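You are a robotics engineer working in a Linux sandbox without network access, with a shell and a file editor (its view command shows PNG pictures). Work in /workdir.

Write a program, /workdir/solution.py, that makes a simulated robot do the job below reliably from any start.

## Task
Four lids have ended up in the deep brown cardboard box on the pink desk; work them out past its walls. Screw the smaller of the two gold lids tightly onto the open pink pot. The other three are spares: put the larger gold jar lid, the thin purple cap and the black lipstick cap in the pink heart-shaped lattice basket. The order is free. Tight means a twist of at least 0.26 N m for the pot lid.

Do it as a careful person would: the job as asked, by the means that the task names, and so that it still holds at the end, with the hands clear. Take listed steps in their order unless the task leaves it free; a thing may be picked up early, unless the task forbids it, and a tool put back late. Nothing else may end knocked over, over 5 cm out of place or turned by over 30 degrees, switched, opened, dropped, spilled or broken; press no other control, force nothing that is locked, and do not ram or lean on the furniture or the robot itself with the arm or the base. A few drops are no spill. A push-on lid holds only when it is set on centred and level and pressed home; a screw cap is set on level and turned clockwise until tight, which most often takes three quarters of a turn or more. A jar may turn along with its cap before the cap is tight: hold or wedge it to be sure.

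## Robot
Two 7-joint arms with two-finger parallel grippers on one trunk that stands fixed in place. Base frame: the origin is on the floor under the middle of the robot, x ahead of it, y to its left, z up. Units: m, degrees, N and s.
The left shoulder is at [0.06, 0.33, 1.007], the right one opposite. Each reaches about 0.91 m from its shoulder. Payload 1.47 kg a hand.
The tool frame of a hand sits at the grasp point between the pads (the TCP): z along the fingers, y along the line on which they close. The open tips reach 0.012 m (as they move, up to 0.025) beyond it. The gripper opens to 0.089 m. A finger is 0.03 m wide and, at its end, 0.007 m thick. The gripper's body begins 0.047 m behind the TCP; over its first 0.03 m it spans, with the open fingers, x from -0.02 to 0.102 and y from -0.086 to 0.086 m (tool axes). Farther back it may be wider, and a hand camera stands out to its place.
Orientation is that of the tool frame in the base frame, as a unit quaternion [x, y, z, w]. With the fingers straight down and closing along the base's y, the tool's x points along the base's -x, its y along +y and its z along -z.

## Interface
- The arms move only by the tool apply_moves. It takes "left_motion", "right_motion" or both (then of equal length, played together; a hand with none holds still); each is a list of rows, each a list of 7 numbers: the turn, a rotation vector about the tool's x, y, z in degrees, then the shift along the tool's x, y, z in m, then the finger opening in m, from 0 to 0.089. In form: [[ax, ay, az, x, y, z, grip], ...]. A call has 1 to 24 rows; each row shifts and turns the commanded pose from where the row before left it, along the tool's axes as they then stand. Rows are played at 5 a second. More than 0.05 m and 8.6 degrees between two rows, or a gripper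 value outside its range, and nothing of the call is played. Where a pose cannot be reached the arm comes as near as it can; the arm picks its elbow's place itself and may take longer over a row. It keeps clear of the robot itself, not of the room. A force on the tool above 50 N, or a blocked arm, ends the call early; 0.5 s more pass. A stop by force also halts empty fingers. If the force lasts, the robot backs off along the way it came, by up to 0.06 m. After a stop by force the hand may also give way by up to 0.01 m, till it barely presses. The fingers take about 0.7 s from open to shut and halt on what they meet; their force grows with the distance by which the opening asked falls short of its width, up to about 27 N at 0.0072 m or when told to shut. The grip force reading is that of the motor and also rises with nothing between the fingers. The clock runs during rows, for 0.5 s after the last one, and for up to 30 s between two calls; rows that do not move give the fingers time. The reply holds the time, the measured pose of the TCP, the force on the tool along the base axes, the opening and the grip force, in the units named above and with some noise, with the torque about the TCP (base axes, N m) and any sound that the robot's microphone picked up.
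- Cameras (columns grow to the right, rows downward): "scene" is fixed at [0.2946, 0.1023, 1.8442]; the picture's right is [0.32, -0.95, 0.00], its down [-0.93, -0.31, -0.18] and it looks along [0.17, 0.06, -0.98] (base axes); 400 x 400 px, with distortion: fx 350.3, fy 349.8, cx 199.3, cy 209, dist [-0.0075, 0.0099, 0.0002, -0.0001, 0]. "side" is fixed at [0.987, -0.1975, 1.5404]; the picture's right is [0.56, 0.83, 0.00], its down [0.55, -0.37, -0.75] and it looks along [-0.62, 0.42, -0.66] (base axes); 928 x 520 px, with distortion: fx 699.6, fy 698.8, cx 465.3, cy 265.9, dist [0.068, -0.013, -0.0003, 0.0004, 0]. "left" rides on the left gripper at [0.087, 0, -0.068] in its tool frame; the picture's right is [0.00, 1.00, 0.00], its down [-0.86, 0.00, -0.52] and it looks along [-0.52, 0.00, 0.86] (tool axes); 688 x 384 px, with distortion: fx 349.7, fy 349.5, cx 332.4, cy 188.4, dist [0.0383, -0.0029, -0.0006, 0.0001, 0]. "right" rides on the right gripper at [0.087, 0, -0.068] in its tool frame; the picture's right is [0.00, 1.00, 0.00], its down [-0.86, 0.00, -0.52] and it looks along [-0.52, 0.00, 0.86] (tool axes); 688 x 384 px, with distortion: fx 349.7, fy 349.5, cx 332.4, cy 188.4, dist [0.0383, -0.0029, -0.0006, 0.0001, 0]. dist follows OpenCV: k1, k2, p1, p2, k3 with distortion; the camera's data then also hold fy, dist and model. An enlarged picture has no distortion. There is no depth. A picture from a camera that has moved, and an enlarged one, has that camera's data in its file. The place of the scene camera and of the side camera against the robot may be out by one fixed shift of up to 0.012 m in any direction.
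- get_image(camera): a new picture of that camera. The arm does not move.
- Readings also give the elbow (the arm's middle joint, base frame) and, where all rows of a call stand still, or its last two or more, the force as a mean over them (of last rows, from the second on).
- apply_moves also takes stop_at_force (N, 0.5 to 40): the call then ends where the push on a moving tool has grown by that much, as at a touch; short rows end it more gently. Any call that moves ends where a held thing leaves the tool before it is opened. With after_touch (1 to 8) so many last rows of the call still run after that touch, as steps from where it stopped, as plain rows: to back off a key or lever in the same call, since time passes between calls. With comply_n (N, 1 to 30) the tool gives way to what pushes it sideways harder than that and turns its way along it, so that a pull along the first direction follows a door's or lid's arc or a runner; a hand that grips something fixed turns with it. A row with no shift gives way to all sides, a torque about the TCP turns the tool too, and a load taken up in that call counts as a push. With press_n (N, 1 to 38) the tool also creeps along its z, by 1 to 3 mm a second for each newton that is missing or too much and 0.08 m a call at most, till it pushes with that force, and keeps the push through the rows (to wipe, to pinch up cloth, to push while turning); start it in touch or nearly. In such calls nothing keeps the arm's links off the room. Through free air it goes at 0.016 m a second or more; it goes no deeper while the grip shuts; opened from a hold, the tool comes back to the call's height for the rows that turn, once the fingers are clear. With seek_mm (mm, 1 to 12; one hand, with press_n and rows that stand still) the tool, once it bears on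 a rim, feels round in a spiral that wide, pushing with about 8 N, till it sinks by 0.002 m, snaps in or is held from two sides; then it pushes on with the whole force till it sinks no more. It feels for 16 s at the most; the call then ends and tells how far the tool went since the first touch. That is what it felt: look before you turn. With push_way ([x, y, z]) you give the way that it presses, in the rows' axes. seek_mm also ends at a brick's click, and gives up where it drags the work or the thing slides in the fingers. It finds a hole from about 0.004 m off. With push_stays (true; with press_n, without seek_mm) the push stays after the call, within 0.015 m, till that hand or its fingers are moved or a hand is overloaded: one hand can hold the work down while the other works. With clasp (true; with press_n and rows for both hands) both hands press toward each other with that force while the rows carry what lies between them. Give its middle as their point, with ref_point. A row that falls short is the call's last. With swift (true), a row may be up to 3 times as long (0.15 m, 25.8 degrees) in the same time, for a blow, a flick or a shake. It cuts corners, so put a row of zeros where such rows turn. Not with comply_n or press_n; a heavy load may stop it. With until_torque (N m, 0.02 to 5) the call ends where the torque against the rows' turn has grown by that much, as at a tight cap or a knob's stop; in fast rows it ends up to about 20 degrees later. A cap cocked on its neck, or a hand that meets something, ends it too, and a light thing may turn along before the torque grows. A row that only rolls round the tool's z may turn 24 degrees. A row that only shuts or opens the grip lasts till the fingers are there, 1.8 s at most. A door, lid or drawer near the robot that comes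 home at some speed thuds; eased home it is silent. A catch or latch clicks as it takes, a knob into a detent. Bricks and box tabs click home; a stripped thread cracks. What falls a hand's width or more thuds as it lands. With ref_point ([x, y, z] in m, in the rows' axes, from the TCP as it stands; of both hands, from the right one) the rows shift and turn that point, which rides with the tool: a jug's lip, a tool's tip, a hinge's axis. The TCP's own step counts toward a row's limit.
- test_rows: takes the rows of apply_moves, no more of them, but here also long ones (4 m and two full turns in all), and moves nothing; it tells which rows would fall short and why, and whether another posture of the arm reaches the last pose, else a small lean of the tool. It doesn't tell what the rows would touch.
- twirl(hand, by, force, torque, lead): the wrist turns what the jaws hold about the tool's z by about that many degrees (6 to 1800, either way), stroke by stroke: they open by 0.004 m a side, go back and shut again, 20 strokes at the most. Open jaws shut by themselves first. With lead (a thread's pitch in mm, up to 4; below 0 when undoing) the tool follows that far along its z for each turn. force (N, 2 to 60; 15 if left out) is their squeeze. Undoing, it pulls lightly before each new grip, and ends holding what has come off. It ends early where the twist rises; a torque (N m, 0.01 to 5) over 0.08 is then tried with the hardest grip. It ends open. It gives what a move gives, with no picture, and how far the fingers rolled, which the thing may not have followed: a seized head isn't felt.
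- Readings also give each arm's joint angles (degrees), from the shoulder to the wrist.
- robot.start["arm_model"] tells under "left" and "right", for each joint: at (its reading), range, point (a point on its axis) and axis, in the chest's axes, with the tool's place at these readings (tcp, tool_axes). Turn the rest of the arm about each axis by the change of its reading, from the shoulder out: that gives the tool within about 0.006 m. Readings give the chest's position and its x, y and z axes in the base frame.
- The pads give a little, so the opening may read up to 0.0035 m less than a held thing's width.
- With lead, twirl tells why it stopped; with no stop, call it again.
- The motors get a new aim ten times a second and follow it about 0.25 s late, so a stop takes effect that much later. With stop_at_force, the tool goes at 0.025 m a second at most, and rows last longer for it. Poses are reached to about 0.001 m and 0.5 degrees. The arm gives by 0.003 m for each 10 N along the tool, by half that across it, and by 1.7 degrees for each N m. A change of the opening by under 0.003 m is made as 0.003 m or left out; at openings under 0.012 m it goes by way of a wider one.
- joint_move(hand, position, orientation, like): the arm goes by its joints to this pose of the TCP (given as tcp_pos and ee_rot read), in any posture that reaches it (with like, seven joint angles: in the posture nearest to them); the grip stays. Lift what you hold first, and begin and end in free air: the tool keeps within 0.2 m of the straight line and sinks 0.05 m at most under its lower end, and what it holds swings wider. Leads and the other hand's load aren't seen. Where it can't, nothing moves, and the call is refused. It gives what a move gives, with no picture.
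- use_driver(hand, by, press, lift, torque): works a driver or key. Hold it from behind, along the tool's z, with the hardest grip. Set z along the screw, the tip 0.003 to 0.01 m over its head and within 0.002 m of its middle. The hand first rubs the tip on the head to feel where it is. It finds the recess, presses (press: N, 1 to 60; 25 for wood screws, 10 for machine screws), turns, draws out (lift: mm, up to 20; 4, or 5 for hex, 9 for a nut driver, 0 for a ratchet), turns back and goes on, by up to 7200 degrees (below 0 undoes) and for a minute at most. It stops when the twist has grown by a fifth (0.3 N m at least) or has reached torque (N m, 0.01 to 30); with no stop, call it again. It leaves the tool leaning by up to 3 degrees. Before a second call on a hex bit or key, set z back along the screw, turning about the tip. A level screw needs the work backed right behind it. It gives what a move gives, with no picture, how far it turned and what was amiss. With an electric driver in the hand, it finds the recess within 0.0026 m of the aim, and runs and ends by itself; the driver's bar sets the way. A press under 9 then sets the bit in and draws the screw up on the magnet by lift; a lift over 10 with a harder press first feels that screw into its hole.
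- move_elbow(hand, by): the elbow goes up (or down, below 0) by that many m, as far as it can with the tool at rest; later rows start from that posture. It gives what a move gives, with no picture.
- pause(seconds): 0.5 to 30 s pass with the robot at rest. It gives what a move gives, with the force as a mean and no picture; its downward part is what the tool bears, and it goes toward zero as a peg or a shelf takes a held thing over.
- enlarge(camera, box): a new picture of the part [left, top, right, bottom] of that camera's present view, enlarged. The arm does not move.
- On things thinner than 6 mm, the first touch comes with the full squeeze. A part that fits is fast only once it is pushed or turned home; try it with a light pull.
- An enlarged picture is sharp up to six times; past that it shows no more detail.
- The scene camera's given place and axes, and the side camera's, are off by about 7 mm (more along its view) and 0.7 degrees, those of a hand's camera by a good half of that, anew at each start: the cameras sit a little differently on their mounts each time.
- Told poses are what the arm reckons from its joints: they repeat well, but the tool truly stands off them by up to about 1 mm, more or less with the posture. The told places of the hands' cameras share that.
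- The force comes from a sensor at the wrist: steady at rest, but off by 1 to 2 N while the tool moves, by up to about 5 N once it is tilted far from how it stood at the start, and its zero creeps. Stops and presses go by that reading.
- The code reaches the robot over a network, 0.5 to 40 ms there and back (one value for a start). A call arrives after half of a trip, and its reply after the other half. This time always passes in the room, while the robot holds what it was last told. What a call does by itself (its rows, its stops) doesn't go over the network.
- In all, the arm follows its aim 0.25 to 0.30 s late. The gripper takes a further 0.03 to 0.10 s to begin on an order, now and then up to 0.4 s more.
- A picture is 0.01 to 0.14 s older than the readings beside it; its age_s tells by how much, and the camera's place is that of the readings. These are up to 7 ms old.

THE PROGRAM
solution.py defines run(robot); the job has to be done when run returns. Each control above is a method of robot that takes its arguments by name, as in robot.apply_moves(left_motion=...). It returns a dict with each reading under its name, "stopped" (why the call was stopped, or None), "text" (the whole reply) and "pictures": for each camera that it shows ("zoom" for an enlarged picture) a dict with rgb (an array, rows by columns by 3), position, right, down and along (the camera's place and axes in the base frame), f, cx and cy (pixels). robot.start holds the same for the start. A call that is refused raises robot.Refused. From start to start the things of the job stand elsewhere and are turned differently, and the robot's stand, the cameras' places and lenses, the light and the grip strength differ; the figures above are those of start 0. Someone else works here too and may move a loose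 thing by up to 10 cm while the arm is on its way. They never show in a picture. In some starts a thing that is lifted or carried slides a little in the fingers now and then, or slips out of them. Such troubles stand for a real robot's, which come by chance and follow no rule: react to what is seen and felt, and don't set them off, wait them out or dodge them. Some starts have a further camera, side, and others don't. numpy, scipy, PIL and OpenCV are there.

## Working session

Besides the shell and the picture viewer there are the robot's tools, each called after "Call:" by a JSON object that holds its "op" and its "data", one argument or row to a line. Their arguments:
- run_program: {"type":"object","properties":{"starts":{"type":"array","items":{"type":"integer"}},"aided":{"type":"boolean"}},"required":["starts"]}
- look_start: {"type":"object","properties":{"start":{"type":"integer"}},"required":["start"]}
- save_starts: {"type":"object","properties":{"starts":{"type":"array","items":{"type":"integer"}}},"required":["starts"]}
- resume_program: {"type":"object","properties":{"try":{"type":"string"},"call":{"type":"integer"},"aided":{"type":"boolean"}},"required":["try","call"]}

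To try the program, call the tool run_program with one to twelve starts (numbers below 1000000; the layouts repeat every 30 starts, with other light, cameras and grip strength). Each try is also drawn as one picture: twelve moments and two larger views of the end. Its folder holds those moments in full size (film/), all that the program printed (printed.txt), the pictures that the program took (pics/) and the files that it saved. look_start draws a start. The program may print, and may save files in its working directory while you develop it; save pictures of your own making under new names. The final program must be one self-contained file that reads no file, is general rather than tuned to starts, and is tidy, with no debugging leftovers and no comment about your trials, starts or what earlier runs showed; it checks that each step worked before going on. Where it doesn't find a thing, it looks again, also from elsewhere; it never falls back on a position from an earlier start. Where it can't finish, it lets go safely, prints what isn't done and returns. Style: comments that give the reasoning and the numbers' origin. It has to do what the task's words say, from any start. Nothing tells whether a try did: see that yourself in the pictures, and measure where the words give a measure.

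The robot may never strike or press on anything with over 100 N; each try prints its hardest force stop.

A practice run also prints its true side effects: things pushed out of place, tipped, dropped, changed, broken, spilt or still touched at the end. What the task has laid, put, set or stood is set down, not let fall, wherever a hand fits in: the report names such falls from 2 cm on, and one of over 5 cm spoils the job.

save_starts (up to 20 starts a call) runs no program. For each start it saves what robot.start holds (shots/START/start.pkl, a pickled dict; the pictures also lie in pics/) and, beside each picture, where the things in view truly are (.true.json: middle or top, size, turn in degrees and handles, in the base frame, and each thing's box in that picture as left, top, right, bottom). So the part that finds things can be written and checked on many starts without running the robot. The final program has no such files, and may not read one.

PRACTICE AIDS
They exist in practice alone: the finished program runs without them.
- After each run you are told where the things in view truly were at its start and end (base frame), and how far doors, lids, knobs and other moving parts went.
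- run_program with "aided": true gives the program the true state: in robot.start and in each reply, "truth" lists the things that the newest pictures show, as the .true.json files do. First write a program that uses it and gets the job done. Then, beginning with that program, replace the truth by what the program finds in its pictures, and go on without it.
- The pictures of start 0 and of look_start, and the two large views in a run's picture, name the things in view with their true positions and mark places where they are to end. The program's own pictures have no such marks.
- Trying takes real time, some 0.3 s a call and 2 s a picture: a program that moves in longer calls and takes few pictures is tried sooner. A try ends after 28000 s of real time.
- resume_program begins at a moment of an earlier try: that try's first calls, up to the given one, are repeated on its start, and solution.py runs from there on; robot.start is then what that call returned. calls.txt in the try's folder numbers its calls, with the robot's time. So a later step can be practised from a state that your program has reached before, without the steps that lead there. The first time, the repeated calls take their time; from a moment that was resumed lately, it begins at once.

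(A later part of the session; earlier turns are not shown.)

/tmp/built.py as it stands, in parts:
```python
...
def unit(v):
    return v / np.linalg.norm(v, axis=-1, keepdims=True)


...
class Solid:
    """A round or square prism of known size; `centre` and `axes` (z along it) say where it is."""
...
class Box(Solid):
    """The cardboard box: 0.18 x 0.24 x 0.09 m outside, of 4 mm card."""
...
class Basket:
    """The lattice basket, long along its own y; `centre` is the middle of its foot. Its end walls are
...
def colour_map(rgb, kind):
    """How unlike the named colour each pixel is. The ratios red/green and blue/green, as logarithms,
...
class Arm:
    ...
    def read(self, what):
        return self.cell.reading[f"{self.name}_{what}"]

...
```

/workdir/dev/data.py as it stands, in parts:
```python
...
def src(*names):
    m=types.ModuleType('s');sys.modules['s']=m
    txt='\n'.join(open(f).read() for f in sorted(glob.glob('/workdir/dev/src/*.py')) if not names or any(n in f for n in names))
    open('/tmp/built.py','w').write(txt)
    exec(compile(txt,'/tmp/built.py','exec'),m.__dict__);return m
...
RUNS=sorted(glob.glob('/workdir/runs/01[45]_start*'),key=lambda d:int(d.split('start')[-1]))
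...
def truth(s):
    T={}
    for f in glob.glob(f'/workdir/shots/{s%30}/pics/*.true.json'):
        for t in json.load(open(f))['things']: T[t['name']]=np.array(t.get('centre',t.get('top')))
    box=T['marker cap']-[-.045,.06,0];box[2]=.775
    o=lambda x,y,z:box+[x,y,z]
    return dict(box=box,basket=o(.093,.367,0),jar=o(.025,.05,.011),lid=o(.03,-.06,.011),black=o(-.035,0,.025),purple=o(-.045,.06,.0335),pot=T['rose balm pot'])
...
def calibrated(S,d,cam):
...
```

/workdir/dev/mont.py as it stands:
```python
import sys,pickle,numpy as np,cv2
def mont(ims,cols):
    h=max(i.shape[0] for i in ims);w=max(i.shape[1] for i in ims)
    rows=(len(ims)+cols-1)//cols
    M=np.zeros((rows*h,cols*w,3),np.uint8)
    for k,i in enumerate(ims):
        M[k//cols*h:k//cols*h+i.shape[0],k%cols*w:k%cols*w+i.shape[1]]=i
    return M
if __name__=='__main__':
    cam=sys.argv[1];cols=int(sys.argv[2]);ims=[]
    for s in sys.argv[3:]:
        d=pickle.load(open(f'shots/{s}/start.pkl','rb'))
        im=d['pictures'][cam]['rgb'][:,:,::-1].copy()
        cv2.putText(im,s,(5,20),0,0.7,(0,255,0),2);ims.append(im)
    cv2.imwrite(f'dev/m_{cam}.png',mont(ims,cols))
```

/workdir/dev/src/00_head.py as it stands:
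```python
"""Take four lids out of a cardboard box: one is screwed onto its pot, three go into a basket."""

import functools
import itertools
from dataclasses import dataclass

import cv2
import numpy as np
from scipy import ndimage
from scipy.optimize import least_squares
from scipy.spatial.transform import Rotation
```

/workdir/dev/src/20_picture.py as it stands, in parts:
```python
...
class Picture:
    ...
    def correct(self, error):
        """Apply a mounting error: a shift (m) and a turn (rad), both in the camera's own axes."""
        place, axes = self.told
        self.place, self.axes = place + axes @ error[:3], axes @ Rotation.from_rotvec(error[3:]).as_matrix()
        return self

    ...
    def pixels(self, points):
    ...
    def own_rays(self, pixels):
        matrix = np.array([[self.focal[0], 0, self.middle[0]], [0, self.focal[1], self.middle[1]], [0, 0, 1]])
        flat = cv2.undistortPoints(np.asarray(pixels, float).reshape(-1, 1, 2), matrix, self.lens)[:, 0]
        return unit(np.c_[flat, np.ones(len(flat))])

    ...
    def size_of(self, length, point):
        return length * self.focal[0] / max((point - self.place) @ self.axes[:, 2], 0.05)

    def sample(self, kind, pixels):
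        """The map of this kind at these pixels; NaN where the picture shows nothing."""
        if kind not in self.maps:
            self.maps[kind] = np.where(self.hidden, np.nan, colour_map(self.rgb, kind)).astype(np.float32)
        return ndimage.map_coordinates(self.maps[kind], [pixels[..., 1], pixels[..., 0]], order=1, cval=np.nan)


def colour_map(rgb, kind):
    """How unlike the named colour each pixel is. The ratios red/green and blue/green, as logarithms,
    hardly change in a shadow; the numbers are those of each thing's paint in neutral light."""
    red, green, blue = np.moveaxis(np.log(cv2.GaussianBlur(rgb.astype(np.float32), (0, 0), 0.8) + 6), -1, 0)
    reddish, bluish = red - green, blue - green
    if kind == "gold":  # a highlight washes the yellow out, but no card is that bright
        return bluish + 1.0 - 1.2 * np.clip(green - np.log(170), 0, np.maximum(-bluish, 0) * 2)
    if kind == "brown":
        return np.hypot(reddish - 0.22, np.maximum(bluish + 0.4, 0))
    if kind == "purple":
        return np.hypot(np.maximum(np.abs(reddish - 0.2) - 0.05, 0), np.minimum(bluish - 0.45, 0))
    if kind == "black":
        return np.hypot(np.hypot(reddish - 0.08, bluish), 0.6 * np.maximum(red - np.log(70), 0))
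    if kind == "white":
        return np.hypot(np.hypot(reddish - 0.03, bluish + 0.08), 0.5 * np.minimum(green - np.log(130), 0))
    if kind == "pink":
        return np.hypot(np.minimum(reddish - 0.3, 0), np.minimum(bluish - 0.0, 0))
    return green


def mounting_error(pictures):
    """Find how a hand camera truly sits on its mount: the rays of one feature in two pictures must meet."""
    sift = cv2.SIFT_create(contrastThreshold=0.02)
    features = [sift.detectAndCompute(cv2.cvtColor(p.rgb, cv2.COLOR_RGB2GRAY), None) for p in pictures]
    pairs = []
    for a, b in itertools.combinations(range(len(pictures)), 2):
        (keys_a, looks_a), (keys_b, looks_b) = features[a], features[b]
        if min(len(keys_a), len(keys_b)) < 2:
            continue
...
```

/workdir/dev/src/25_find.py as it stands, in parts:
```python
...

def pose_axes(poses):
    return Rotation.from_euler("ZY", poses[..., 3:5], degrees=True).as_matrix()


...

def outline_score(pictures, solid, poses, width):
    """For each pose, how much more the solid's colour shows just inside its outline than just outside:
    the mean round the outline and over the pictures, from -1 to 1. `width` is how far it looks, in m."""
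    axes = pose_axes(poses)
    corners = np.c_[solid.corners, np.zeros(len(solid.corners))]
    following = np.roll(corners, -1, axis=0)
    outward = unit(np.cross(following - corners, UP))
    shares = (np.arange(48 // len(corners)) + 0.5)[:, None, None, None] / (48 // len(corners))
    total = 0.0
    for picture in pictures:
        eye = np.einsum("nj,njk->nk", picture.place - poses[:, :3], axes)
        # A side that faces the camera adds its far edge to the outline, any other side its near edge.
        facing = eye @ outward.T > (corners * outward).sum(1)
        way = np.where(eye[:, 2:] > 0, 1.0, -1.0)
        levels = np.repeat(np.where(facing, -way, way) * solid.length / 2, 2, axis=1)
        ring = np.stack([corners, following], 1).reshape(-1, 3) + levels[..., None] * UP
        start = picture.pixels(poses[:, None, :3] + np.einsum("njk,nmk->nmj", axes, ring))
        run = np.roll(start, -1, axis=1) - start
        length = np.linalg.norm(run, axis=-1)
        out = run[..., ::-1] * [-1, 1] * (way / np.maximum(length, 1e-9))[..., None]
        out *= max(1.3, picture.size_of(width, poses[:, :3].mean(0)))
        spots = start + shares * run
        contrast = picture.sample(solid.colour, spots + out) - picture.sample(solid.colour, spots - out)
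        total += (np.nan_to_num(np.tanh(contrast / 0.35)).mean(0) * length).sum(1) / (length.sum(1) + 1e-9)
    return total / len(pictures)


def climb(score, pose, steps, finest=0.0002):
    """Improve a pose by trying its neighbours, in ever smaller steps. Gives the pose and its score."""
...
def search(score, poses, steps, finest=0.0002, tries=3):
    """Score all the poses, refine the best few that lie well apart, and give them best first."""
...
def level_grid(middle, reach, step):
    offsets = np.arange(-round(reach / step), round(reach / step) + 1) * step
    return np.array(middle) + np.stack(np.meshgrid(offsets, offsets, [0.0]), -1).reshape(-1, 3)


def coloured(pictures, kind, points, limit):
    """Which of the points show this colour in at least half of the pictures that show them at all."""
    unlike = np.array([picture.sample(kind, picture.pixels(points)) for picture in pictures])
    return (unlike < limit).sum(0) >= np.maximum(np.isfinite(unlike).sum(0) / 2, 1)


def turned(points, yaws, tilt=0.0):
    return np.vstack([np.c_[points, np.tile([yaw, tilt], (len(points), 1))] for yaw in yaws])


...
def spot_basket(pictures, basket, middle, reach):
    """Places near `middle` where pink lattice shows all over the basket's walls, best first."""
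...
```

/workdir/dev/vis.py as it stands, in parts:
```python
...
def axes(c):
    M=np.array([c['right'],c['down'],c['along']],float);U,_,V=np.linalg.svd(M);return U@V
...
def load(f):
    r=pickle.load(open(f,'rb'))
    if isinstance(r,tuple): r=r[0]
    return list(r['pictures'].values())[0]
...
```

View /workdir/dev/m.png

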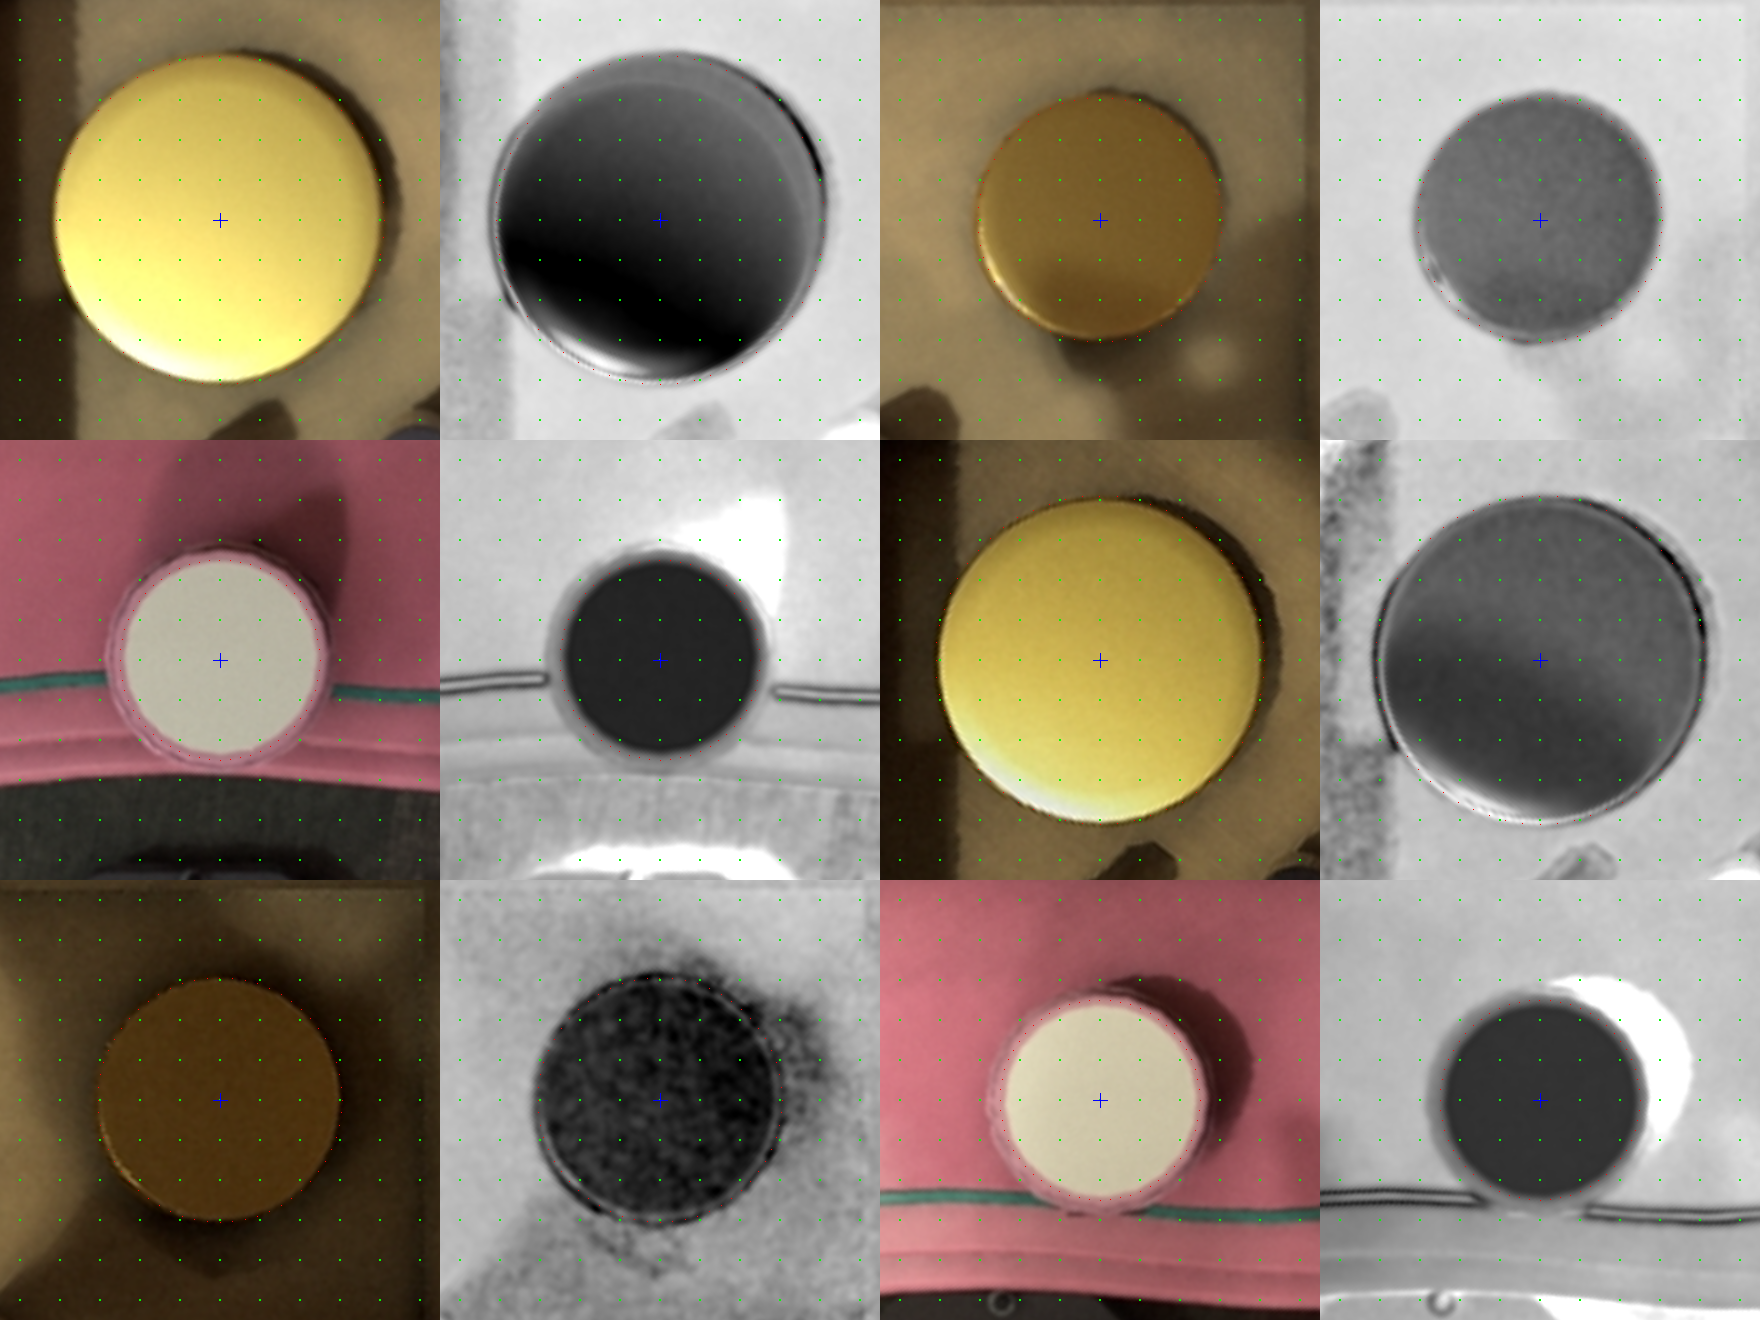

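```bash
cd /workdir && python3 - <<'EOF'
s=open('/workdir/dev/src/25_find.py').read()
s=s.replace('''def outline_score(pictures, solid, poses, width):''','''def outline_score(pictures, solid, poses, width, sharp=False):''')
s=s.replace('''        out *= max(1.3, picture.size_of(width, poses[:, :3].mean(0)))
        spots = start + shares * run
        contrast = picture.sample(solid.colour, spots + out) - picture.sample(solid.colour, spots - out)
        total += (np.nan_to_num(np.tanh(contrast / 0.35)).mean(0) * length).sum(1) / (length.sum(1) + 1e-9)
''','''        spots = start + shares * run
        wide = out * max(1.5, picture.size_of(max(width, 0.0025), poses[:, :3].mean(0)))
        contrast = np.tanh((picture.sample(solid.colour, spots + wide) - picture.sample(solid.colour, spots - wide)) / 0.35)
        if sharp:
            contrast = contrast * WC + np.sqrt(np.abs(picture.sample("green", spots + out) - picture.sample("green", spots - out)) / 40 + 0.05)
        total += (np.nan_to_num(contrast).mean(0) * length).sum(1) / (length.sum(1) + 1e-9)
''')
s=s.replace("def pose_axes","WC=.5\ndef pose_axes")
open('/workdir/dev/src/25_find.py','w').write(s)
s=open('/workdir/dev/src/20_picture.py').read()
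s=s.replace("    return green\n","    return np.exp(green) if kind == \"green\" else green\n")
open('/workdir/dev/src/20_picture.py','w').write(s)
EOF
cat > dev/t_fine.py <<'EOF'
import sys,time;sys.path.insert(0,'/workdir/dev')
from data import *
from functools import partial
np.set_printoptions(suppress=True,linewidth=200,precision=1)
S=src()
TH=dict(jar=S.Solid('jar','gold',.041,.014),lid=S.Solid('lid','gold',.0305,.014),black=S.Solid('b','black',.011,.042),purple=S.Solid('p','purple',.008,.059),pot=S.Solid('pot','white',.0235,0.))
D=[(int(d.split('start')[-1]),calibrated(S,d,'right'),calibrated(S,d,'left')) for d in RUNS]
for wc in (None,0,.5,1):
  S.WC=wc;E={}
  for s,R,L in D:
    T=truth(s);T['pot']=T['pot']+[0,0,.022]
    for tag,P in(('R',R[5:6]),('L',L[7:]),('R2',R[2:3]),('R0',R[0:1]),('R4',R[4:5])):
        if s==4 and tag[0]=='R': continue
        p,sc=S.climb(partial(S.outline_score,P,S.Box()),np.r_[T['box']+[.01,-.01,.055],3,0],[.008,.008,.008,4,0])
        if wc is not None: p,sc=S.climb(partial(S.outline_score,P,S.Box(),sharp=True),p,[.001,.001,.001,.5,0])
        off=p[:3]-T['box']-[0,0,.045];E.setdefault('box',[]).append(off*1000)
        for n,t in TH.items():
            Q=P
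            if n=='pot':
                if tag!='R':continue
                Q=R[6:7]
            g=S.level_grid(T[n],.03,.004);g=g[S.coloured(Q,t.colour,g,.6 if t.colour=='gold' else .25)]
            p,sc=S.search(partial(S.outline_score,Q,t),S.turned(g,[0]),[.003,.003,0,0,0],tries=2)[0]
            if wc is not None: p,sc=S.search(partial(S.outline_score,Q,t,sharp=True),S.turned(S.level_grid(p[:3],.003,.001),[0]),[.0005,.0005,0,0,0],tries=1)[0]
            E.setdefault(n,[]).append((p[:3]-T[n])*1000)
  print(wc)
  for n,e in E.items():
    e=np.array(e);print('  ',n,'mean',e.mean(0),'std',e.std(0),'max',abs(e).max(0))
EOF
time python3 dev/t_fine.py
```

```text
None
   box mean [-0.1 -0.  -1.3] std [0.9 0.7 2.1] max [2.  1.4 5.1]
   jar mean [ 1.  -1.7  0. ] std [1.3 1.4 0. ] max [3.4 4.8 0. ]
   lid mean [ 0.8 -0.8  0. ] std [1.4 1.1 0. ] max [4.4 3.3 0. ]
   black mean [0.4 0.1 0. ] std [3.  3.2 0. ] max [7.6 8.8 0. ]
   purple mean [-0.   2.1  0. ] std [1.6 1.4 0. ] max [4.  5.5 0. ]
   pot mean [ 0.5 -0.4  0. ] std [0.7 0.7 0. ] max [1.7 1.3 0. ]
0
   box mean [-0.4 -0.4 -5. ] std [1.6 1.1 2.9] max [ 4.   2.9 10.4]
   jar mean [0.6 0.5 0. ] std [1.7 1.2 0. ] max [5.4 4.  0. ]
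   lid mean [ 0.7 -0.6  0. ] std [1.5 1.2 0. ] max [4.4 3.2 0. ]
   black mean [0.7 0.1 0. ] std [2.  3.8 0. ] max [ 7.  11.5  0. ]
   purple mean [0.1 0.  0. ] std [0.9 1.  0. ] max [2.  2.1 0. ]
   pot mean [-0.1  0.3  0. ] std [0.8 0.6 0. ] max [1.3 1.5 0. ]
0.5
   box mean [-0.2 -0.2 -2.9] std [0.9 0.8 2.1] max [2.4 2.5 6.5]
   jar mean [0.3 0.2 0. ] std [1.2 1.1 0. ] max [3.6 2.8 0. ]
   lid mean [ 0.5 -0.4  0. ] std [1.2 0.9 0. ] max [2.9 2.4 0. ]
   black mean [0.6 0.3 0. ] std [2.2 3.5 0. ] max [ 7.1 11.3  0. ]
   purple mean [0.1 0.2 0. ] std [0.9 0.9 0. ] max [2.  2.1 0. ]
   pot mean [-0.   0.2  0. ] std [0.7 0.7 0. ] max [1.2 1.5 0. ]
1
   box mean [-0.2  0.1 -2.2] std [0.9 0.7 2. ] max [2.4 1.3 5.3]
   jar mean [0.2 0.1 0. ] std [1.2 1.  0. ] max [3.  2.4 0. ]
   lid mean [ 0.5 -0.5  0. ] std [1.1 1.  0. ] max [2.4 4.6 0. ]
   black mean [0.7 0.  0. ] std [2.6 3.3 0. ] max [ 7.4 10.7  0. ]
   purple mean [0.1 0.3 0. ] std [0.9 1.  0. ] max [2.1 2.3 0. ]
   pot mean [0.1 0.1 0. ] std [0.8 0.6 0. ] max [1.3 1.4 0. ]
real	0m19.526s
user	0m18.591s
sys	0m1.097s
```

```bash
cd /workdir && python3 - <<'EOF'
s=open('/workdir/dev/src/20_picture.py').read()
i=s.index('def mounting_error')
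s=s[:i]+'''def shared_features(pictures, middle):
    """Match features between each two pictures. All are first redrawn as the level through `middle`
    would look from straight above, so that one feature has the same look and nearly the same place in all."""
    step = 0.001
    plan = level_grid(middle, 0.36, step).reshape(-1, 721, 3)
    sift = cv2.SIFT_create(contrastThreshold=0.015)
    features = []
    for picture in pictures:
        view = picture.sample("green", picture.pixels(plan))
        clear = cv2.erode(np.isfinite(view).astype(np.uint8), np.ones((13, 13)))
        keys = sift.detect(np.nan_to_num(view).clip(0, 255).astype(np.uint8), clear)
        keys = [cv2.KeyPoint(*pt, size, 0, 0, octave) for pt, size, octave in {(k.pt, k.size, k.octave) for k in keys}]
        keys, looks = sift.compute(np.nan_to_num(view).clip(0, 255).astype(np.uint8), keys)
        if len(keys) > 10:
            # OpenCV's SIFT reports its points a quarter of a pixel too far right and down.
            places = plan[0, 0] + np.array([[k.pt[0] - 0.25, k.pt[1] - 0.25, 0] for k in keys]) * step
            features.append((picture, places, picture.own_rays(picture.pixels(places)), looks))
    pairs = []
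    for (a, places_a, rays_a, looks_a), (b, places_b, rays_b, looks_b) in itertools.combinations(features, 2):
        unlike = cdist(looks_a, looks_b) + 1000 * (cdist(places_a, places_b) > NEAR)
        best, second = np.sort(unlike, axis=1)[:, :2].T
        good = (best < 0.8 * second) & (best < LIM)
        pairs.append((a, b, rays_a[good], rays_b[unlike.argmin(1)[good]]))
    return pairs

NEAR=.08;LIM=280
def mounting_error(pictures, middle):
    """How a hand camera truly sits on its mount, from the rule that the rays to one feature must meet.
    Gives the error and the number of matches that agree with it."""
    pairs = shared_features([picture.correct(np.zeros(6)) for picture in pictures], middle)
    # The unknowns count in units of their told spread: first the mount's, then each arm pose's.
    spread = np.repeat([[0.003, 0.005]] + [[0.0004, 0.0007]] * len(pictures), 3, axis=1)

    def misses(unknowns):
        errors = unknowns.reshape(-1, 6) * spread
        for picture, own in zip(pictures, errors[1:]):
            picture.correct(errors[0] + own)
        found = [np.zeros(0)]
        for a, b, rays_a, rays_b in pairs:
            base = unit(b.place - a.place)
            across_a, across_b = np.cross(base, rays_a @ a.axes.T), np.cross(base, rays_b @ b.axes.T)
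            found.append(a.focal[0] * np.cross(across_a, across_b) @ base / np.sqrt((across_a**2 + across_b**2).sum(1)))
        return np.concatenate(found)

    unknowns = np.zeros(spread.size)
    for scale in (8.0, 4.0, 2.0, 1.0, 0.7, 0.5, 0.5):  # pixels; false matches lose their weight step by step
        weight = 1 / (1 + (misses(unknowns) / scale) ** 2) / min(scale, 1.0)
        unknowns = least_squares(lambda u: np.r_[weight * misses(u), u], unknowns, method="lm").x
    agreeing = int((np.abs(misses(unknowns)) < 1).sum())
    return unknowns[:6] * spread[0], agreeing, len(misses(unknowns))
'''
open('/workdir/dev/src/20_picture.py','w').write(s)
s=open('/workdir/dev/src/00_head.py').read()
s=s.replace("from scipy.spatial.transform","from scipy.spatial.distance import cdist\nfrom scipy.spatial.transform")
open('/workdir/dev/src/00_head.py','w').write(s)
EOF
cat > dev/t_cal.py <<'EOF'
import sys,time;sys.path.insert(0,'/workdir/dev')
from data import *
np.set_printoptions(suppress=True,linewidth=200,precision=2)
S=src()
E0=pickle.load(open('dev/E.pkl','rb'));E={}
f=lambda e:np.r_[e[:3]*1000,np.degrees(e[3:])]
for d in RUNS:
    T=truth(int(d.split('start')[-1]))
    for cam in('right','left'):
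        P=calibrated(S,d,cam)
        t=time.time();e,n,m=S.mounting_error(P,T['box']+[0,.15*(cam=='left'),.02]);t=time.time()-t;E[d,cam]=e
        print(d[-8:],cam,f(e),n,m,'diff',f(e-E0[d,cam]),round(t,1))
pickle.dump(E,open('dev/E2.pkl','wb'))
EOF
python3 dev/t_cal.py
```

```text
5_start0 right [-0.61 -3.38 -1.89 -0.18  0.53 -0.05] 358 539 diff [ 0.07 -0.04  0.33 -0.01 -0.   -0.03] 3.0
5_start0 left [-0.98  1.26 -3.7   0.09  0.01 -0.34] 1239 1580 diff [ 0.08  0.27  0.09  0.03 -0.01 -0.03] 4.4
4_start1 right [-0.22 -1.43  0.05 -0.36  0.18 -0.07] 442 685 diff [-0.41  0.05 -1.53  0.03  0.03  0.04] 3.1
4_start1 left [ 2.61 -2.45 -3.12  0.7   0.05  0.15] 1199 1461 diff [ 0.22  0.02  0.04  0.01 -0.03 -0.  ] 4.6
5_start2 right [-0.52 -1.41 -4.13 -0.02 -0.17  0.02] 402 715 diff [-0.15  0.02 -0.7  -0.    0.01  0.02] 3.0
5_start2 left [-0.09  4.06 -1.6   0.11  0.    0.36] 818 1078 diff [-0.16  0.32 -0.13  0.05  0.02  0.05] 4.4
5_start3 right [ 4.39 -4.24 -1.7   0.15  0.52 -0.04] 296 483 diff [-0.06  0.77  0.49  0.08  0.   -0.05] 3.0
5_start3 left [ 1.3   4.88 -5.    0.46  0.48  0.2 ] 1090 1313 diff [-0.48  0.43 -0.81  0.07  0.04 -0.01] 4.8
5_start4 right [4.66 4.28 2.22 0.03 0.09 0.16] 405 875 diff [ 3.06  2.38  3.14  0.19 -0.2   0.04] 3.4
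5_start4 left [ 7.95 -0.19  5.22  0.27  0.07 -0.24] 1264 1663 diff [ 0.36  0.12  0.29  0.02 -0.04  0.01] 5.0
5_start5 right [ 0.52 -2.09  4.78  0.11 -0.25  0.27] 241 347 diff [ 0.12 -0.29  0.95 -0.01 -0.03  0.01] 3.0
5_start5 left [-0.72 -0.03  4.71  0.16  0.46  0.31] 1050 1281 diff [-0.16  0.38  0.16  0.06  0.01 -0.03] 4.4
5_start6 right [ 0.91 -0.97 -2.61 -0.02  0.16  0.07] 333 524 diff [ 0.28 -0.4  -0.51 -0.04 -0.03  0.2 ] 2.9
5_start6 left [ 1.4  -1.09 -6.04 -0.18 -0.14 -0.32] 1218 1565 diff [ 0.32 -0.08 -0.51 -0.01 -0.04  0.08] 4.8
5_start7 right [ 2.36  1.13  0.7  -0.02 -0.03  0.2 ] 209 304 diff [ 0.53  0.24  0.49  0.02 -0.04  0.09] 2.9
5_start7 left [-3.02 -0.56  1.43  0.33 -0.1   0.12] 1320 1822 diff [-0.57  0.78 -0.24  0.1   0.07  0.02] 4.8
_start10 right [ 5.17  0.57  0.91 -0.18  0.07  0.45] 351 609 diff [ 0.65  0.37  1.62  0.03 -0.05 -0.17] 3.0
_start10 left [ 1.19  0.84 -6.91 -0.51  0.22 -0.05] 962 1220 diff [ 0.06  0.1   0.24  0.02 -0.01 -0.01] 4.9
_start14 right [-1.39  0.98 -2.47  0.15  0.57 -0.06] 462 880 diff [ 0.18  0.25 -1.03  0.01  0.    0.07] 3.1
_start14 left [ 1.73  2.48 -3.33 -0.18  0.04  0.03] 1170 1460 diff [ 0.17  0.31 -0.39  0.04 -0.02  0.  ] 4.5
_start22 right [ 2.28  1.82  0.71 -0.4   0.39  0.04] 294 511 diff [ 1.18  1.18  0.02  0.05 -0.09 -0.  ] 3.0
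_start22 left [-1.15 -2.15 -0.21  0.16  0.23  0.14] 970 1182 diff [-0.06  0.35  0.06  0.05 -0.   -0.03] 4.4
_start29 right [-0.35 -2.13 -7.15 -0.3   0.19  0.5 ] 306 566 diff [-0.13 -0.24 -1.99 -0.04  0.02  0.08] 3.1
_start29 left [-3.26 -3.32 -3.05 -0.01 -0.21 -0.02] 913 1161 diff [-0.06  0.31 -0.02  0.04  0.   -0.04] 4.5
```

```bash
cd /workdir && cp dev/E2.pkl dev/E.pkl && python3 - <<'EOF'
s=open('/workdir/dev/src/25_find.py').read()
s=s.replace("WC=.5\n","").replace("contrast * WC + ","contrast + ")
s=s.replace("width, sharp=False):","width, sharp=False, end_only=False):")
s=s.replace("np.where(facing, -way, way)","np.where(facing & (not end_only), -way, way)")
open('/workdir/dev/src/25_find.py','w').write(s)
EOF
cat > dev/t_fine.py <<'EOF'
import sys,time;sys.path.insert(0,'/workdir/dev')
from data import *
from functools import partial
np.set_printoptions(suppress=True,linewidth=200,precision=1)
S=src()
TH=dict(jar=S.Solid('jar','gold',.041,.014),lid=S.Solid('lid','gold',.0305,.014),black=S.Solid('b','black',.011,.042),purple=S.Solid('p','purple',.008,.059),pot=S.Solid('pot','white',.0235,0.))
D=[(int(d.split('start')[-1]),calibrated(S,d,'right'),calibrated(S,d,'left')) for d in RUNS]
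for mode in ('sil','top','both'):
  E={}
  for s,R,L in D:
    T=truth(s);T['pot']=T['pot']+[0,0,.022]
    for tag,P in(('R',R[5:6]),('L',L[7:]),('o',R[2:3]),('o',R[0:1]),('o',R[4:5])):
        p,sc=S.climb(partial(S.outline_score,P,S.Box()),np.r_[T['box']+[.01,-.01,.055],3,0],[.008,.008,.008,4,0])
        off=p[:3]-T['box']-[0,0,.045];E.setdefault('box'+tag,[]).append(off*1000)
        for n,t in TH.items():
            Q=P
            if n=='pot':
                if tag!='R':continue
                Q=R[6:7]
            def sc(poses,w,sharp=False):
                return np.mean([S.outline_score(Q,t,poses,w,sharp,e) for e in dict(sil=[0],top=[1],both=[0,1])[mode]],0)
            g=S.level_grid(T[n],.03,.004);g=g[S.coloured(Q,t.colour,g+[0,0,t.length/2],.6 if t.colour=='gold' else .25)]
            p,s0=S.search(sc,S.turned(g,[0]),[.003,.003,0,0,0],tries=2)[0]
            p,s1=S.search(partial(sc,sharp=True),S.turned(S.level_grid(p[:3],.003,.001),[0]),[.0005,.0005,0,0,0],tries=1)[0]
            E.setdefault(n+tag,[]).append(np.r_[(p[:2]-T[n][:2])*1000,s0*10])
  print(mode)
  for n,e in sorted(E.items()):
    if mode!='sil' and n[:3] in('box','pot'):continue
    e=np.array(e);print('  ',n,'mean',e.mean(0),'std',e.std(0),'max',abs(e).max(0),'min',e[:,2].min().round(1))
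EOF
time python3 dev/t_fine.py
cat > dev/t_basket.py <<'EOF'
import sys,time;sys.path.insert(0,'/workdir/dev')
from data import *
from functools import partial
np.set_printoptions(suppress=True,linewidth=200,precision=1)
S=src()
for d in RUNS:
    s=int(d.split('start')[-1]);T=truth(s);L=calibrated(S,d,'left');o=f'{s:2d}'
    for P in(L[:5],L[2:3],L[5:6],L[6:7]):
        t=time.time();f=S.spot_basket(P,S.Basket(),T['box']+[.001,.002,0],.55);t=time.time()-t
        p,sc,rough,p0=f[0];other=max([x[1] for x in f if np.linalg.norm(x[0][:3]-p[:3])>.004]+[0])
        o+=f' | {(p[:2]-T["basket"][:2])*1000} {(p[3]+90)%180-90:.1f} {sc:.2f}/{other:.2f} r{((p0[:2]-T["basket"][:2])*1000).round()}{(p0[3]+90)%180-90:.0f}'
    print(o,round(t,1))
EOF
time python3 dev/t_basket.py
```

```text
sil
   blackL mean [-0.8 -0.2  7.8] std [0.9 0.9 0.7] max [2.4 1.6 8.9] min 5.9
   blackR mean [-0.3  0.2  7.6] std [0.7 0.6 0.4] max [1.4 1.4 8.1] min 7.0
   blacko mean [1.2 0.3 6. ] std [2.8 4.  1.6] max [ 7.2 10.7  8.6] min 3.8
   boxL mean [-0.3 -0.3 -1.9] std [0.8 0.7 0.5] max [2.  1.3 3. ] min -3.0
   boxR mean [-0.1  0.4 -1.3] std [0.8 0.9 1.9] max [1.6 2.1 3.8] min -3.8
   boxo mean [-0.  -0.1 -0.5] std [0.8 0.7 2.1] max [2.  2.1 3.8] min -3.4
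   jarL mean [-0.  -0.5  7.1] std [1.1 0.9 0.5] max [2.6 2.4 7.9] min 6.4
   jarR mean [0.1 0.3 7.2] std [0.7 0.9 0.6] max [1.2 2.3 7.9] min 6.0
   jaro mean [0.5 0.3 6.9] std [1.1 1.  0.7] max [2.8 2.5 8. ] min 5.5
   lidL mean [ 0.  -0.6  6.9] std [0.9 0.8 0.5] max [1.7 2.  7.6] min 5.8
   lidR mean [ 0.8 -0.8  7.8] std [0.7 0.9 0.3] max [1.9 1.9 8.2] min 7.2
   lido mean [ 0.7 -0.4  7.6] std [1.2 1.  0.9] max [2.5 4.  9.2] min 6.5
   potR mean [0.  0.1 6.9] std [0.7 0.6 0.7] max [1.2 1.4 8.1] min 5.9
   purpleL mean [-0.2 -0.4  9. ] std [0.7 0.8 0.4] max [1.4 1.6 9.7] min 8.6
   purpleR mean [-0.2  0.3  8.8] std [0.7 0.9 0.1] max [1.2 1.9 9.1] min 8.6
   purpleo mean [0.2 0.7 8.8] std [0.9 0.8 0.4] max [1.8 2.4 9.4] min 8.0
top
   blackL mean [ 0.1 -0.2  8.2] std [0.7 0.8 1. ] max [1.3 1.7 9. ] min 5.2
   blackR mean [0.4 0.  8.4] std [0.6 0.6 0.4] max [1.3 1.3 9.1] min 7.8
   blacko mean [-0.  -0.   8.1] std [0.9 0.7 0.5] max [1.8 1.6 8.7] min 6.3
   jarL mean [-0.3 -0.5  7.1] std [0.8 0.8 0.5] max [1.7 1.6 7.9] min 6.2
   jarR mean [0.  0.2 7.2] std [0.7 0.8 0.5] max [1.3 1.8 7.8] min 6.3
   jaro mean [-0.3  0.   6.6] std [1.  1.  0.6] max [2.1 2.6 7.5] min 5.5
   lidL mean [-0.3  0.   6.9] std [0.9 0.8 0.5] max [2.1 1.4 7.6] min 5.6
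   lidR mean [0.1 0.2 7.9] std [0.9 1.  0.3] max [1.9 2.  8.4] min 7.5
   lido mean [ 0.1 -0.2  7.4] std [1.7 1.6 0.4] max [4.7 3.9 8.6] min 6.6
   purpleL mean [-0.3 -0.1  8.7] std [0.9 0.9 0.8] max [1.9 1.6 9.5] min 7.3
   purpleR mean [-0.4  0.4  9.1] std [0.7 0.9 0.4] max [1.6 2.1 9.5] min 8.3
   purpleo mean [-0.1  0.4  8.5] std [0.8 0.8 0.8] max [1.9 2.1 9.6] min 6.6
both
   blackL mean [-0.2 -0.2  7.9] std [0.8 0.8 0.8] max [1.5 1.6 8.9] min 5.5
   blackR mean [0.1 0.1 7.9] std [0.7 0.6 0.3] max [1.1 1.3 8.4] min 7.4
   blacko mean [0.  0.  6.9] std [0.8 0.7 1. ] max [1.7 1.6 8.6] min 4.8
   jarL mean [-0.2 -0.3  7.1] std [0.8 0.8 0.5] max [1.6 1.4 7.9] min 6.3
   jarR mean [0.1 0.2 7.2] std [0.7 0.9 0.5] max [1.3 2.1 7.8] min 6.3
   jaro mean [-0.   0.1  6.6] std [0.9 0.9 0.5] max [1.9 2.2 7.5] min 5.4
   lidL mean [-0.2 -0.2  6.9] std [0.9 0.9 0.5] max [1.9 1.6 7.6] min 5.7
   lidR mean [ 0.9 -0.7  7.8] std [0.8 1.  0.2] max [2.1 1.7 8.2] min 7.4
   lido mean [ 0.6 -0.6  7.2] std [1.3 1.1 0.3] max [3.  3.9 7.8] min 6.6
   purpleL mean [-0.4 -0.2  8.7] std [0.8 0.8 0.3] max [1.8 1.3 9.1] min 8.2
   purpleR mean [-0.3  0.3  8.9] std [0.7 0.9 0.2] max [1.4 2.1 9.2] min 8.6
   purpleo mean [0.1 0.5 8.4] std [0.9 0.8 0.4] max [1.9 2.2 9.1] min 7.4
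 0 | [ 1.1 -0.1] 0.1 0.25/0.08 r[  5. -21.]0 | [ -0.9 -18.9] -3.9 0.28/0.17 r[ 16. -10.]-30 | [0.8 0.6] -0.1 0.55/0.20 r[3. 5.]0 | [1.  0.1] -0.1 0.48/0.15 r[ 6. -9.]0 0.7
 1 | [-1.4 -0.2] 0.2 0.24/0.08 r[ 13. -12.]-25 | [ -3.4 -20.2] -4.4 0.28/0.16 r[ 14. -10.]-30 | [-1.2  0.3] 0.1 0.55/0.19 r[8. 5.]-2 | [-1.2  0.3] 0.2 0.48/0.13 r[ 2. -6.]0 0.7
 2 | [-0.5 -0.3] 0.0 0.21/0.18 r[  6. -24.]-8 | [-0.6 -0.1] -0.4 0.34/0.14 r[  4. -20.]-5 | [-0.8  0.1] 0.0 0.50/0.13 r[ 3. -3.]-15 | [-0.9  0.1] 0.0 0.43/0.13 r[ 2. -9.]0 0.7
 3 | [-1.  -1.1] -0.4 0.23/0.18 r[  4. -25.]-2 | [-1.2 -1.3] -0.5 0.40/0.15 r[  2. -20.]-2 | [-1.4 -1.3] 0.0 0.52/0.13 r[ 2. -5.]-15 | [-1.2 -0.5] 0.0 0.45/0.13 r[ 2. -8.]-2 0.7
 4 | [-0.4  0. ] 0.0 0.24/0.06 r[12. -1.]-8 | [-0.1  0. ] -0.1 0.41/0.16 r[  4. -17.]-2 | [-0.6 -0.4] 0.0 0.56/0.13 r[-2. -5.]0 | [-0.4 -0.9] -0.1 0.50/0.16 r[ 0. -9.]0 0.7
 5 | [ 210.2 -268.8] -81.0 0.06/0.03 r[ 227. -249.]-72 | [119.  -78.4] -44.6 0.13/0.11 r[119. -75.]-55 | [93.9 61.7] -24.8 0.11/0.07 r[81. 40.]-20 | [85.8 53. ] 11.6 0.14/0.13 r[92. 44.]20 0.7
 6 | [-0.1  0. ] 0.1 0.22/0.07 r[  4. -23.]0 | [-0.4 -0.2] 0.0 0.30/0.14 r[  8. -22.]-8 | [-0.2  0.5] -0.4 0.51/0.42 r[ 3. -2.]-18 | [-0.1  0.5] 0.1 0.47/0.16 r[ 2. -5.]0 0.8
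 7 | [-1.   1.1] 0.0 0.22/0.04 r[  2. -20.]-2 | [-1.2  1.1] 0.2 0.35/0.16 r[  2. -17.]-2 | [-0.8  1.4] -0.2 0.55/0.13 r[ 1. -1.]0 | [-1.  1.] 0.0 0.50/0.17 r[ 2. -5.]0 0.7
10 | [-0.1 -0.6] -0.2 0.21/0.06 r[ 22. -10.]-35 | [-0.2 -0.6] -0.5 0.30/0.23 r[ 12. -23.]-12 | [-0.4 -0.1] -0.2 0.48/0.11 r[ 2. -1.]2 | [ 0.  -0.5] 0.0 0.52/0.16 r[ 2. -5.]-2 0.8
14 | [-0.6 -1.1] 0.0 0.24/0.06 r[  4. -25.]-2 | [ -1.9 -20.3] -3.5 0.29/0.15 r[  6. -26.]-8 | [-0.4 -0.9] 0.0 0.53/0.19 r[ 6. -1.]-5 | [-0.4 -1. ] 0.2 0.47/0.15 r[  2. -12.]0 0.7
22 | [0.4 0.2] 0.2 0.23/0.09 r[ 13. -13.]-25 | [0.4 0.4] 0.2 0.35/0.15 r[  4. -18.]-2 | [0.4 0.4] 0.1 0.51/0.17 r[ 9. -4.]-15 | [0.6 0.1] 0.2 0.52/0.15 r[ 2. -8.]0 0.7
29 | [0.5 1.2] 0.0 0.20/0.04 r[  5. -17.]-5 | [-34.2 -53.5] -85.8 0.15/0.13 r[-17. -35.]80 | [0.2 1.3] 0.0 0.47/0.17 r[2. 3.]5 | [0.5 1.4] 0.2 0.45/0.15 r[ 2. -4.]0 0.6
real	0m17.726s
user	0m16.914s
sys	0m0.948s

real	1m4.107s
user	1m3.326s
sys	0m1.108s
```

```bash
cd /workdir && python3 - <<'EOF'
import sys;sys.path.insert(0,'dev')
from data import *
from mont import mont
S=src()
ims=[]
for k,j in((5,5),(5,2),(1,5)):
    L=calibrated(S,RUNS[k],'left');p=L[j];mid=truth(5)['box']
    blur=p.size_of(.004,mid);light=S.colour_map(p.rgb,'light')
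    busy=np.minimum(np.abs(light-cv2.GaussianBlur(light,(0,0),blur))/.1,1)
    pink=S.colour_map(cv2.GaussianBlur(p.rgb,(0,0),blur),'pink')
    g=lambda a:np.repeat(np.clip(a*255,0,255).astype(np.uint8)[...,None],3,2)
    ims+=[p.rgb[:,:,::-1],g(busy),g(pink*3)];print(blur)
cv2.imwrite('dev/m.png',cv2.resize(mont(ims,3),None,fx=.7,fy=.7,interpolation=cv2.INTER_AREA))
EOF
```

```text
4.195843745256606
3.475025627826742
4.168695153423439
```

View /workdir/dev/m.png

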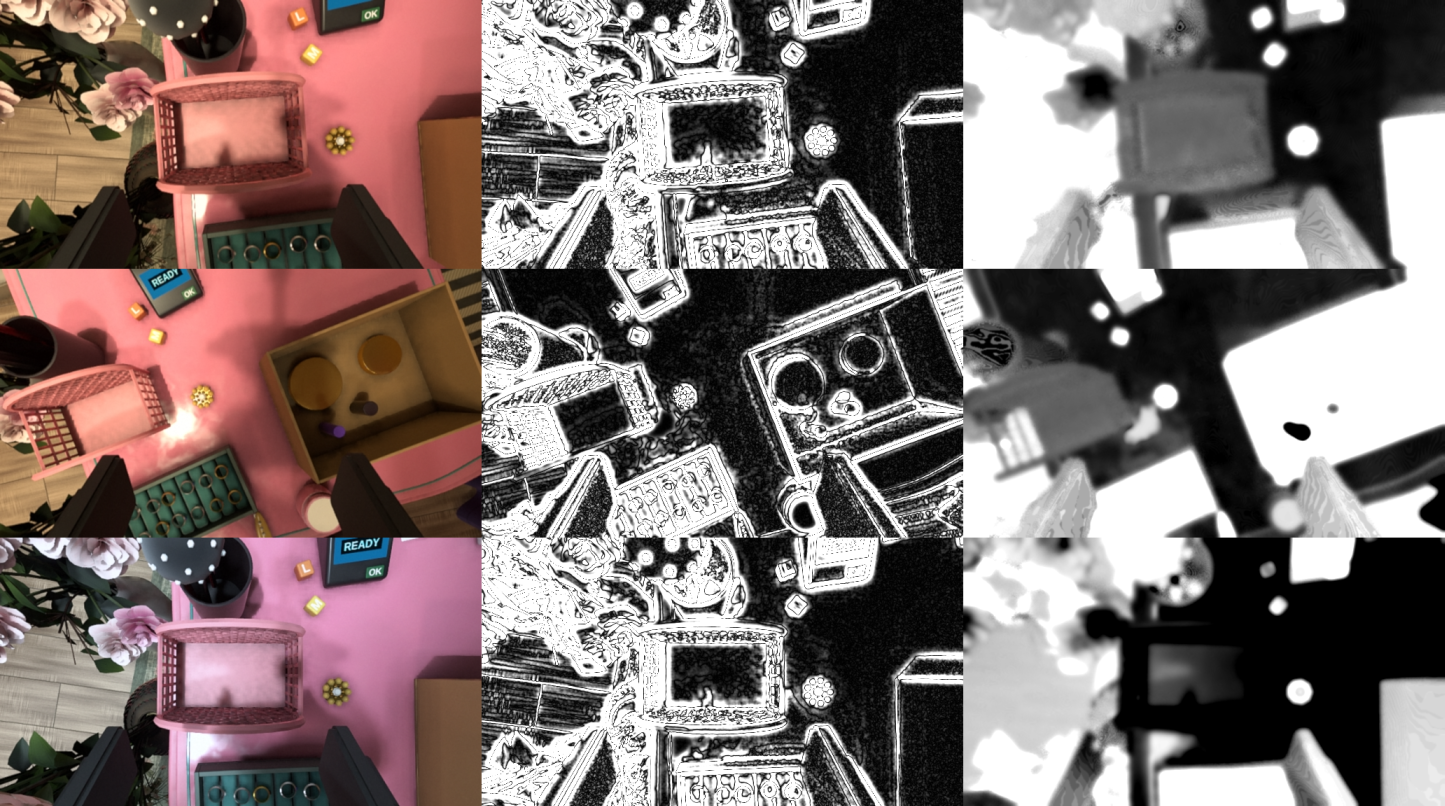

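```bash
cd /workdir && python3 - <<'EOF'
import sys;sys.path.insert(0,'dev')
from data import *
np.set_printoptions(suppress=True,linewidth=220,precision=2)
S=src()
for d in RUNS:
    s=int(d.split('start')[-1]);T=truth(s)
    for cam in('right','left'):
        P=calibrated(S,d,cam);U=[];V=[]
        for p in P:
            c=cv2.resize(p.rgb,None,fx=.25,fy=.25,interpolation=cv2.INTER_AREA).reshape(-1,3).astype(float)
            r,g,b=np.log(c+6).T;u,v=r-g,b-g
            m=(u>.3)&(u+v>.3)&(c[:,0]>70)&(c.max(1)<240)
            U.append(np.median(u[m]));V.append(np.median(v[m]))
        p=P[5 if cam=='right' else 7];o=''
        for n,z in(('black',.021),('purple',.029)):
            q=p.pixels(T[n]+[0,0,z]).round().astype(int);L=np.log(p.rgb[q[1]-2:q[1]+3,q[0]-2:q[0]+3].mean((0,1))+6);o+=f' {n} {L[0]-L[1]-np.median(U):.2f} {L[2]-L[1]-np.median(V):.2f}'
        print(s,cam[0],'u %.2f+-%.2f v %.2f+-%.2f'%(np.median(U),np.std(U),np.median(V),np.std(V)),o)
EOF
```

```text
0 r u 0.57+-0.01 v 0.09+-0.01  black -0.42 -0.10 purple -0.34 0.41
0 l u 0.54+-0.02 v 0.12+-0.01  black -0.39 -0.08 purple -0.32 0.41
1 r u 0.48+-0.02 v 0.15+-0.02  black -0.43 -0.08 purple -0.35 0.40
1 l u 0.43+-0.02 v 0.23+-0.01  black -0.39 -0.08 purple -0.31 0.41
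2 r u 0.54+-0.01 v 0.04+-0.01  black -0.41 -0.10 purple -0.33 0.38
2 l u 0.54+-0.02 v 0.08+-0.00  black -0.33 -0.13 purple -0.07 0.73
3 r u 0.51+-0.02 v 0.08+-0.01  black -0.42 -0.10 purple -0.35 0.33
3 l u 0.46+-0.02 v 0.10+-0.01  black -0.39 -0.11 purple -0.30 0.39
4 r u 0.47+-0.02 v 0.18+-0.01  black -0.43 -0.09 purple -0.34 0.34
4 l u 0.47+-0.02 v 0.17+-0.01  black -0.43 -0.09 purple -0.36 0.36
5 r u 0.55+-0.01 v 0.04+-0.00  black -0.43 -0.10 purple -0.35 0.40
5 l u 0.64+-0.02 v -0.03+-0.00  black -0.34 -0.12 purple -0.09 0.78
6 r u 0.52+-0.02 v 0.06+-0.01  black -0.40 -0.09 purple -0.34 0.36
6 l u 0.48+-0.02 v 0.09+-0.01  black -0.36 -0.12 purple -0.31 0.37
7 r u 0.49+-0.03 v 0.17+-0.01  black -0.43 -0.08 purple -0.35 0.35
7 l u 0.52+-0.02 v 0.15+-0.02  black -0.43 -0.10 purple -0.35 0.36
10 r u 0.53+-0.01 v 0.10+-0.00  black -0.43 -0.10 purple -0.37 0.29
10 l u 0.53+-0.02 v 0.10+-0.00  black -0.32 -0.14 purple 0.05 0.73
14 r u 0.55+-0.02 v 0.06+-0.00  black -0.41 -0.10 purple -0.33 0.38
14 l u 0.67+-0.02 v 0.00+-0.02  black -0.41 -0.10 purple -0.34 0.37
22 r u 0.45+-0.02 v 0.17+-0.01  black -0.42 -0.10 purple -0.35 0.34
22 l u 0.52+-0.02 v 0.14+-0.01  black -0.32 -0.15 purple 0.00 0.72
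29 r u 0.52+-0.01 v 0.11+-0.01  black -0.41 -0.09 purple -0.36 0.30
29 l u 0.49+-0.03 v 0.12+-0.01  black -0.38 -0.09 purple -0.33 0.32
```

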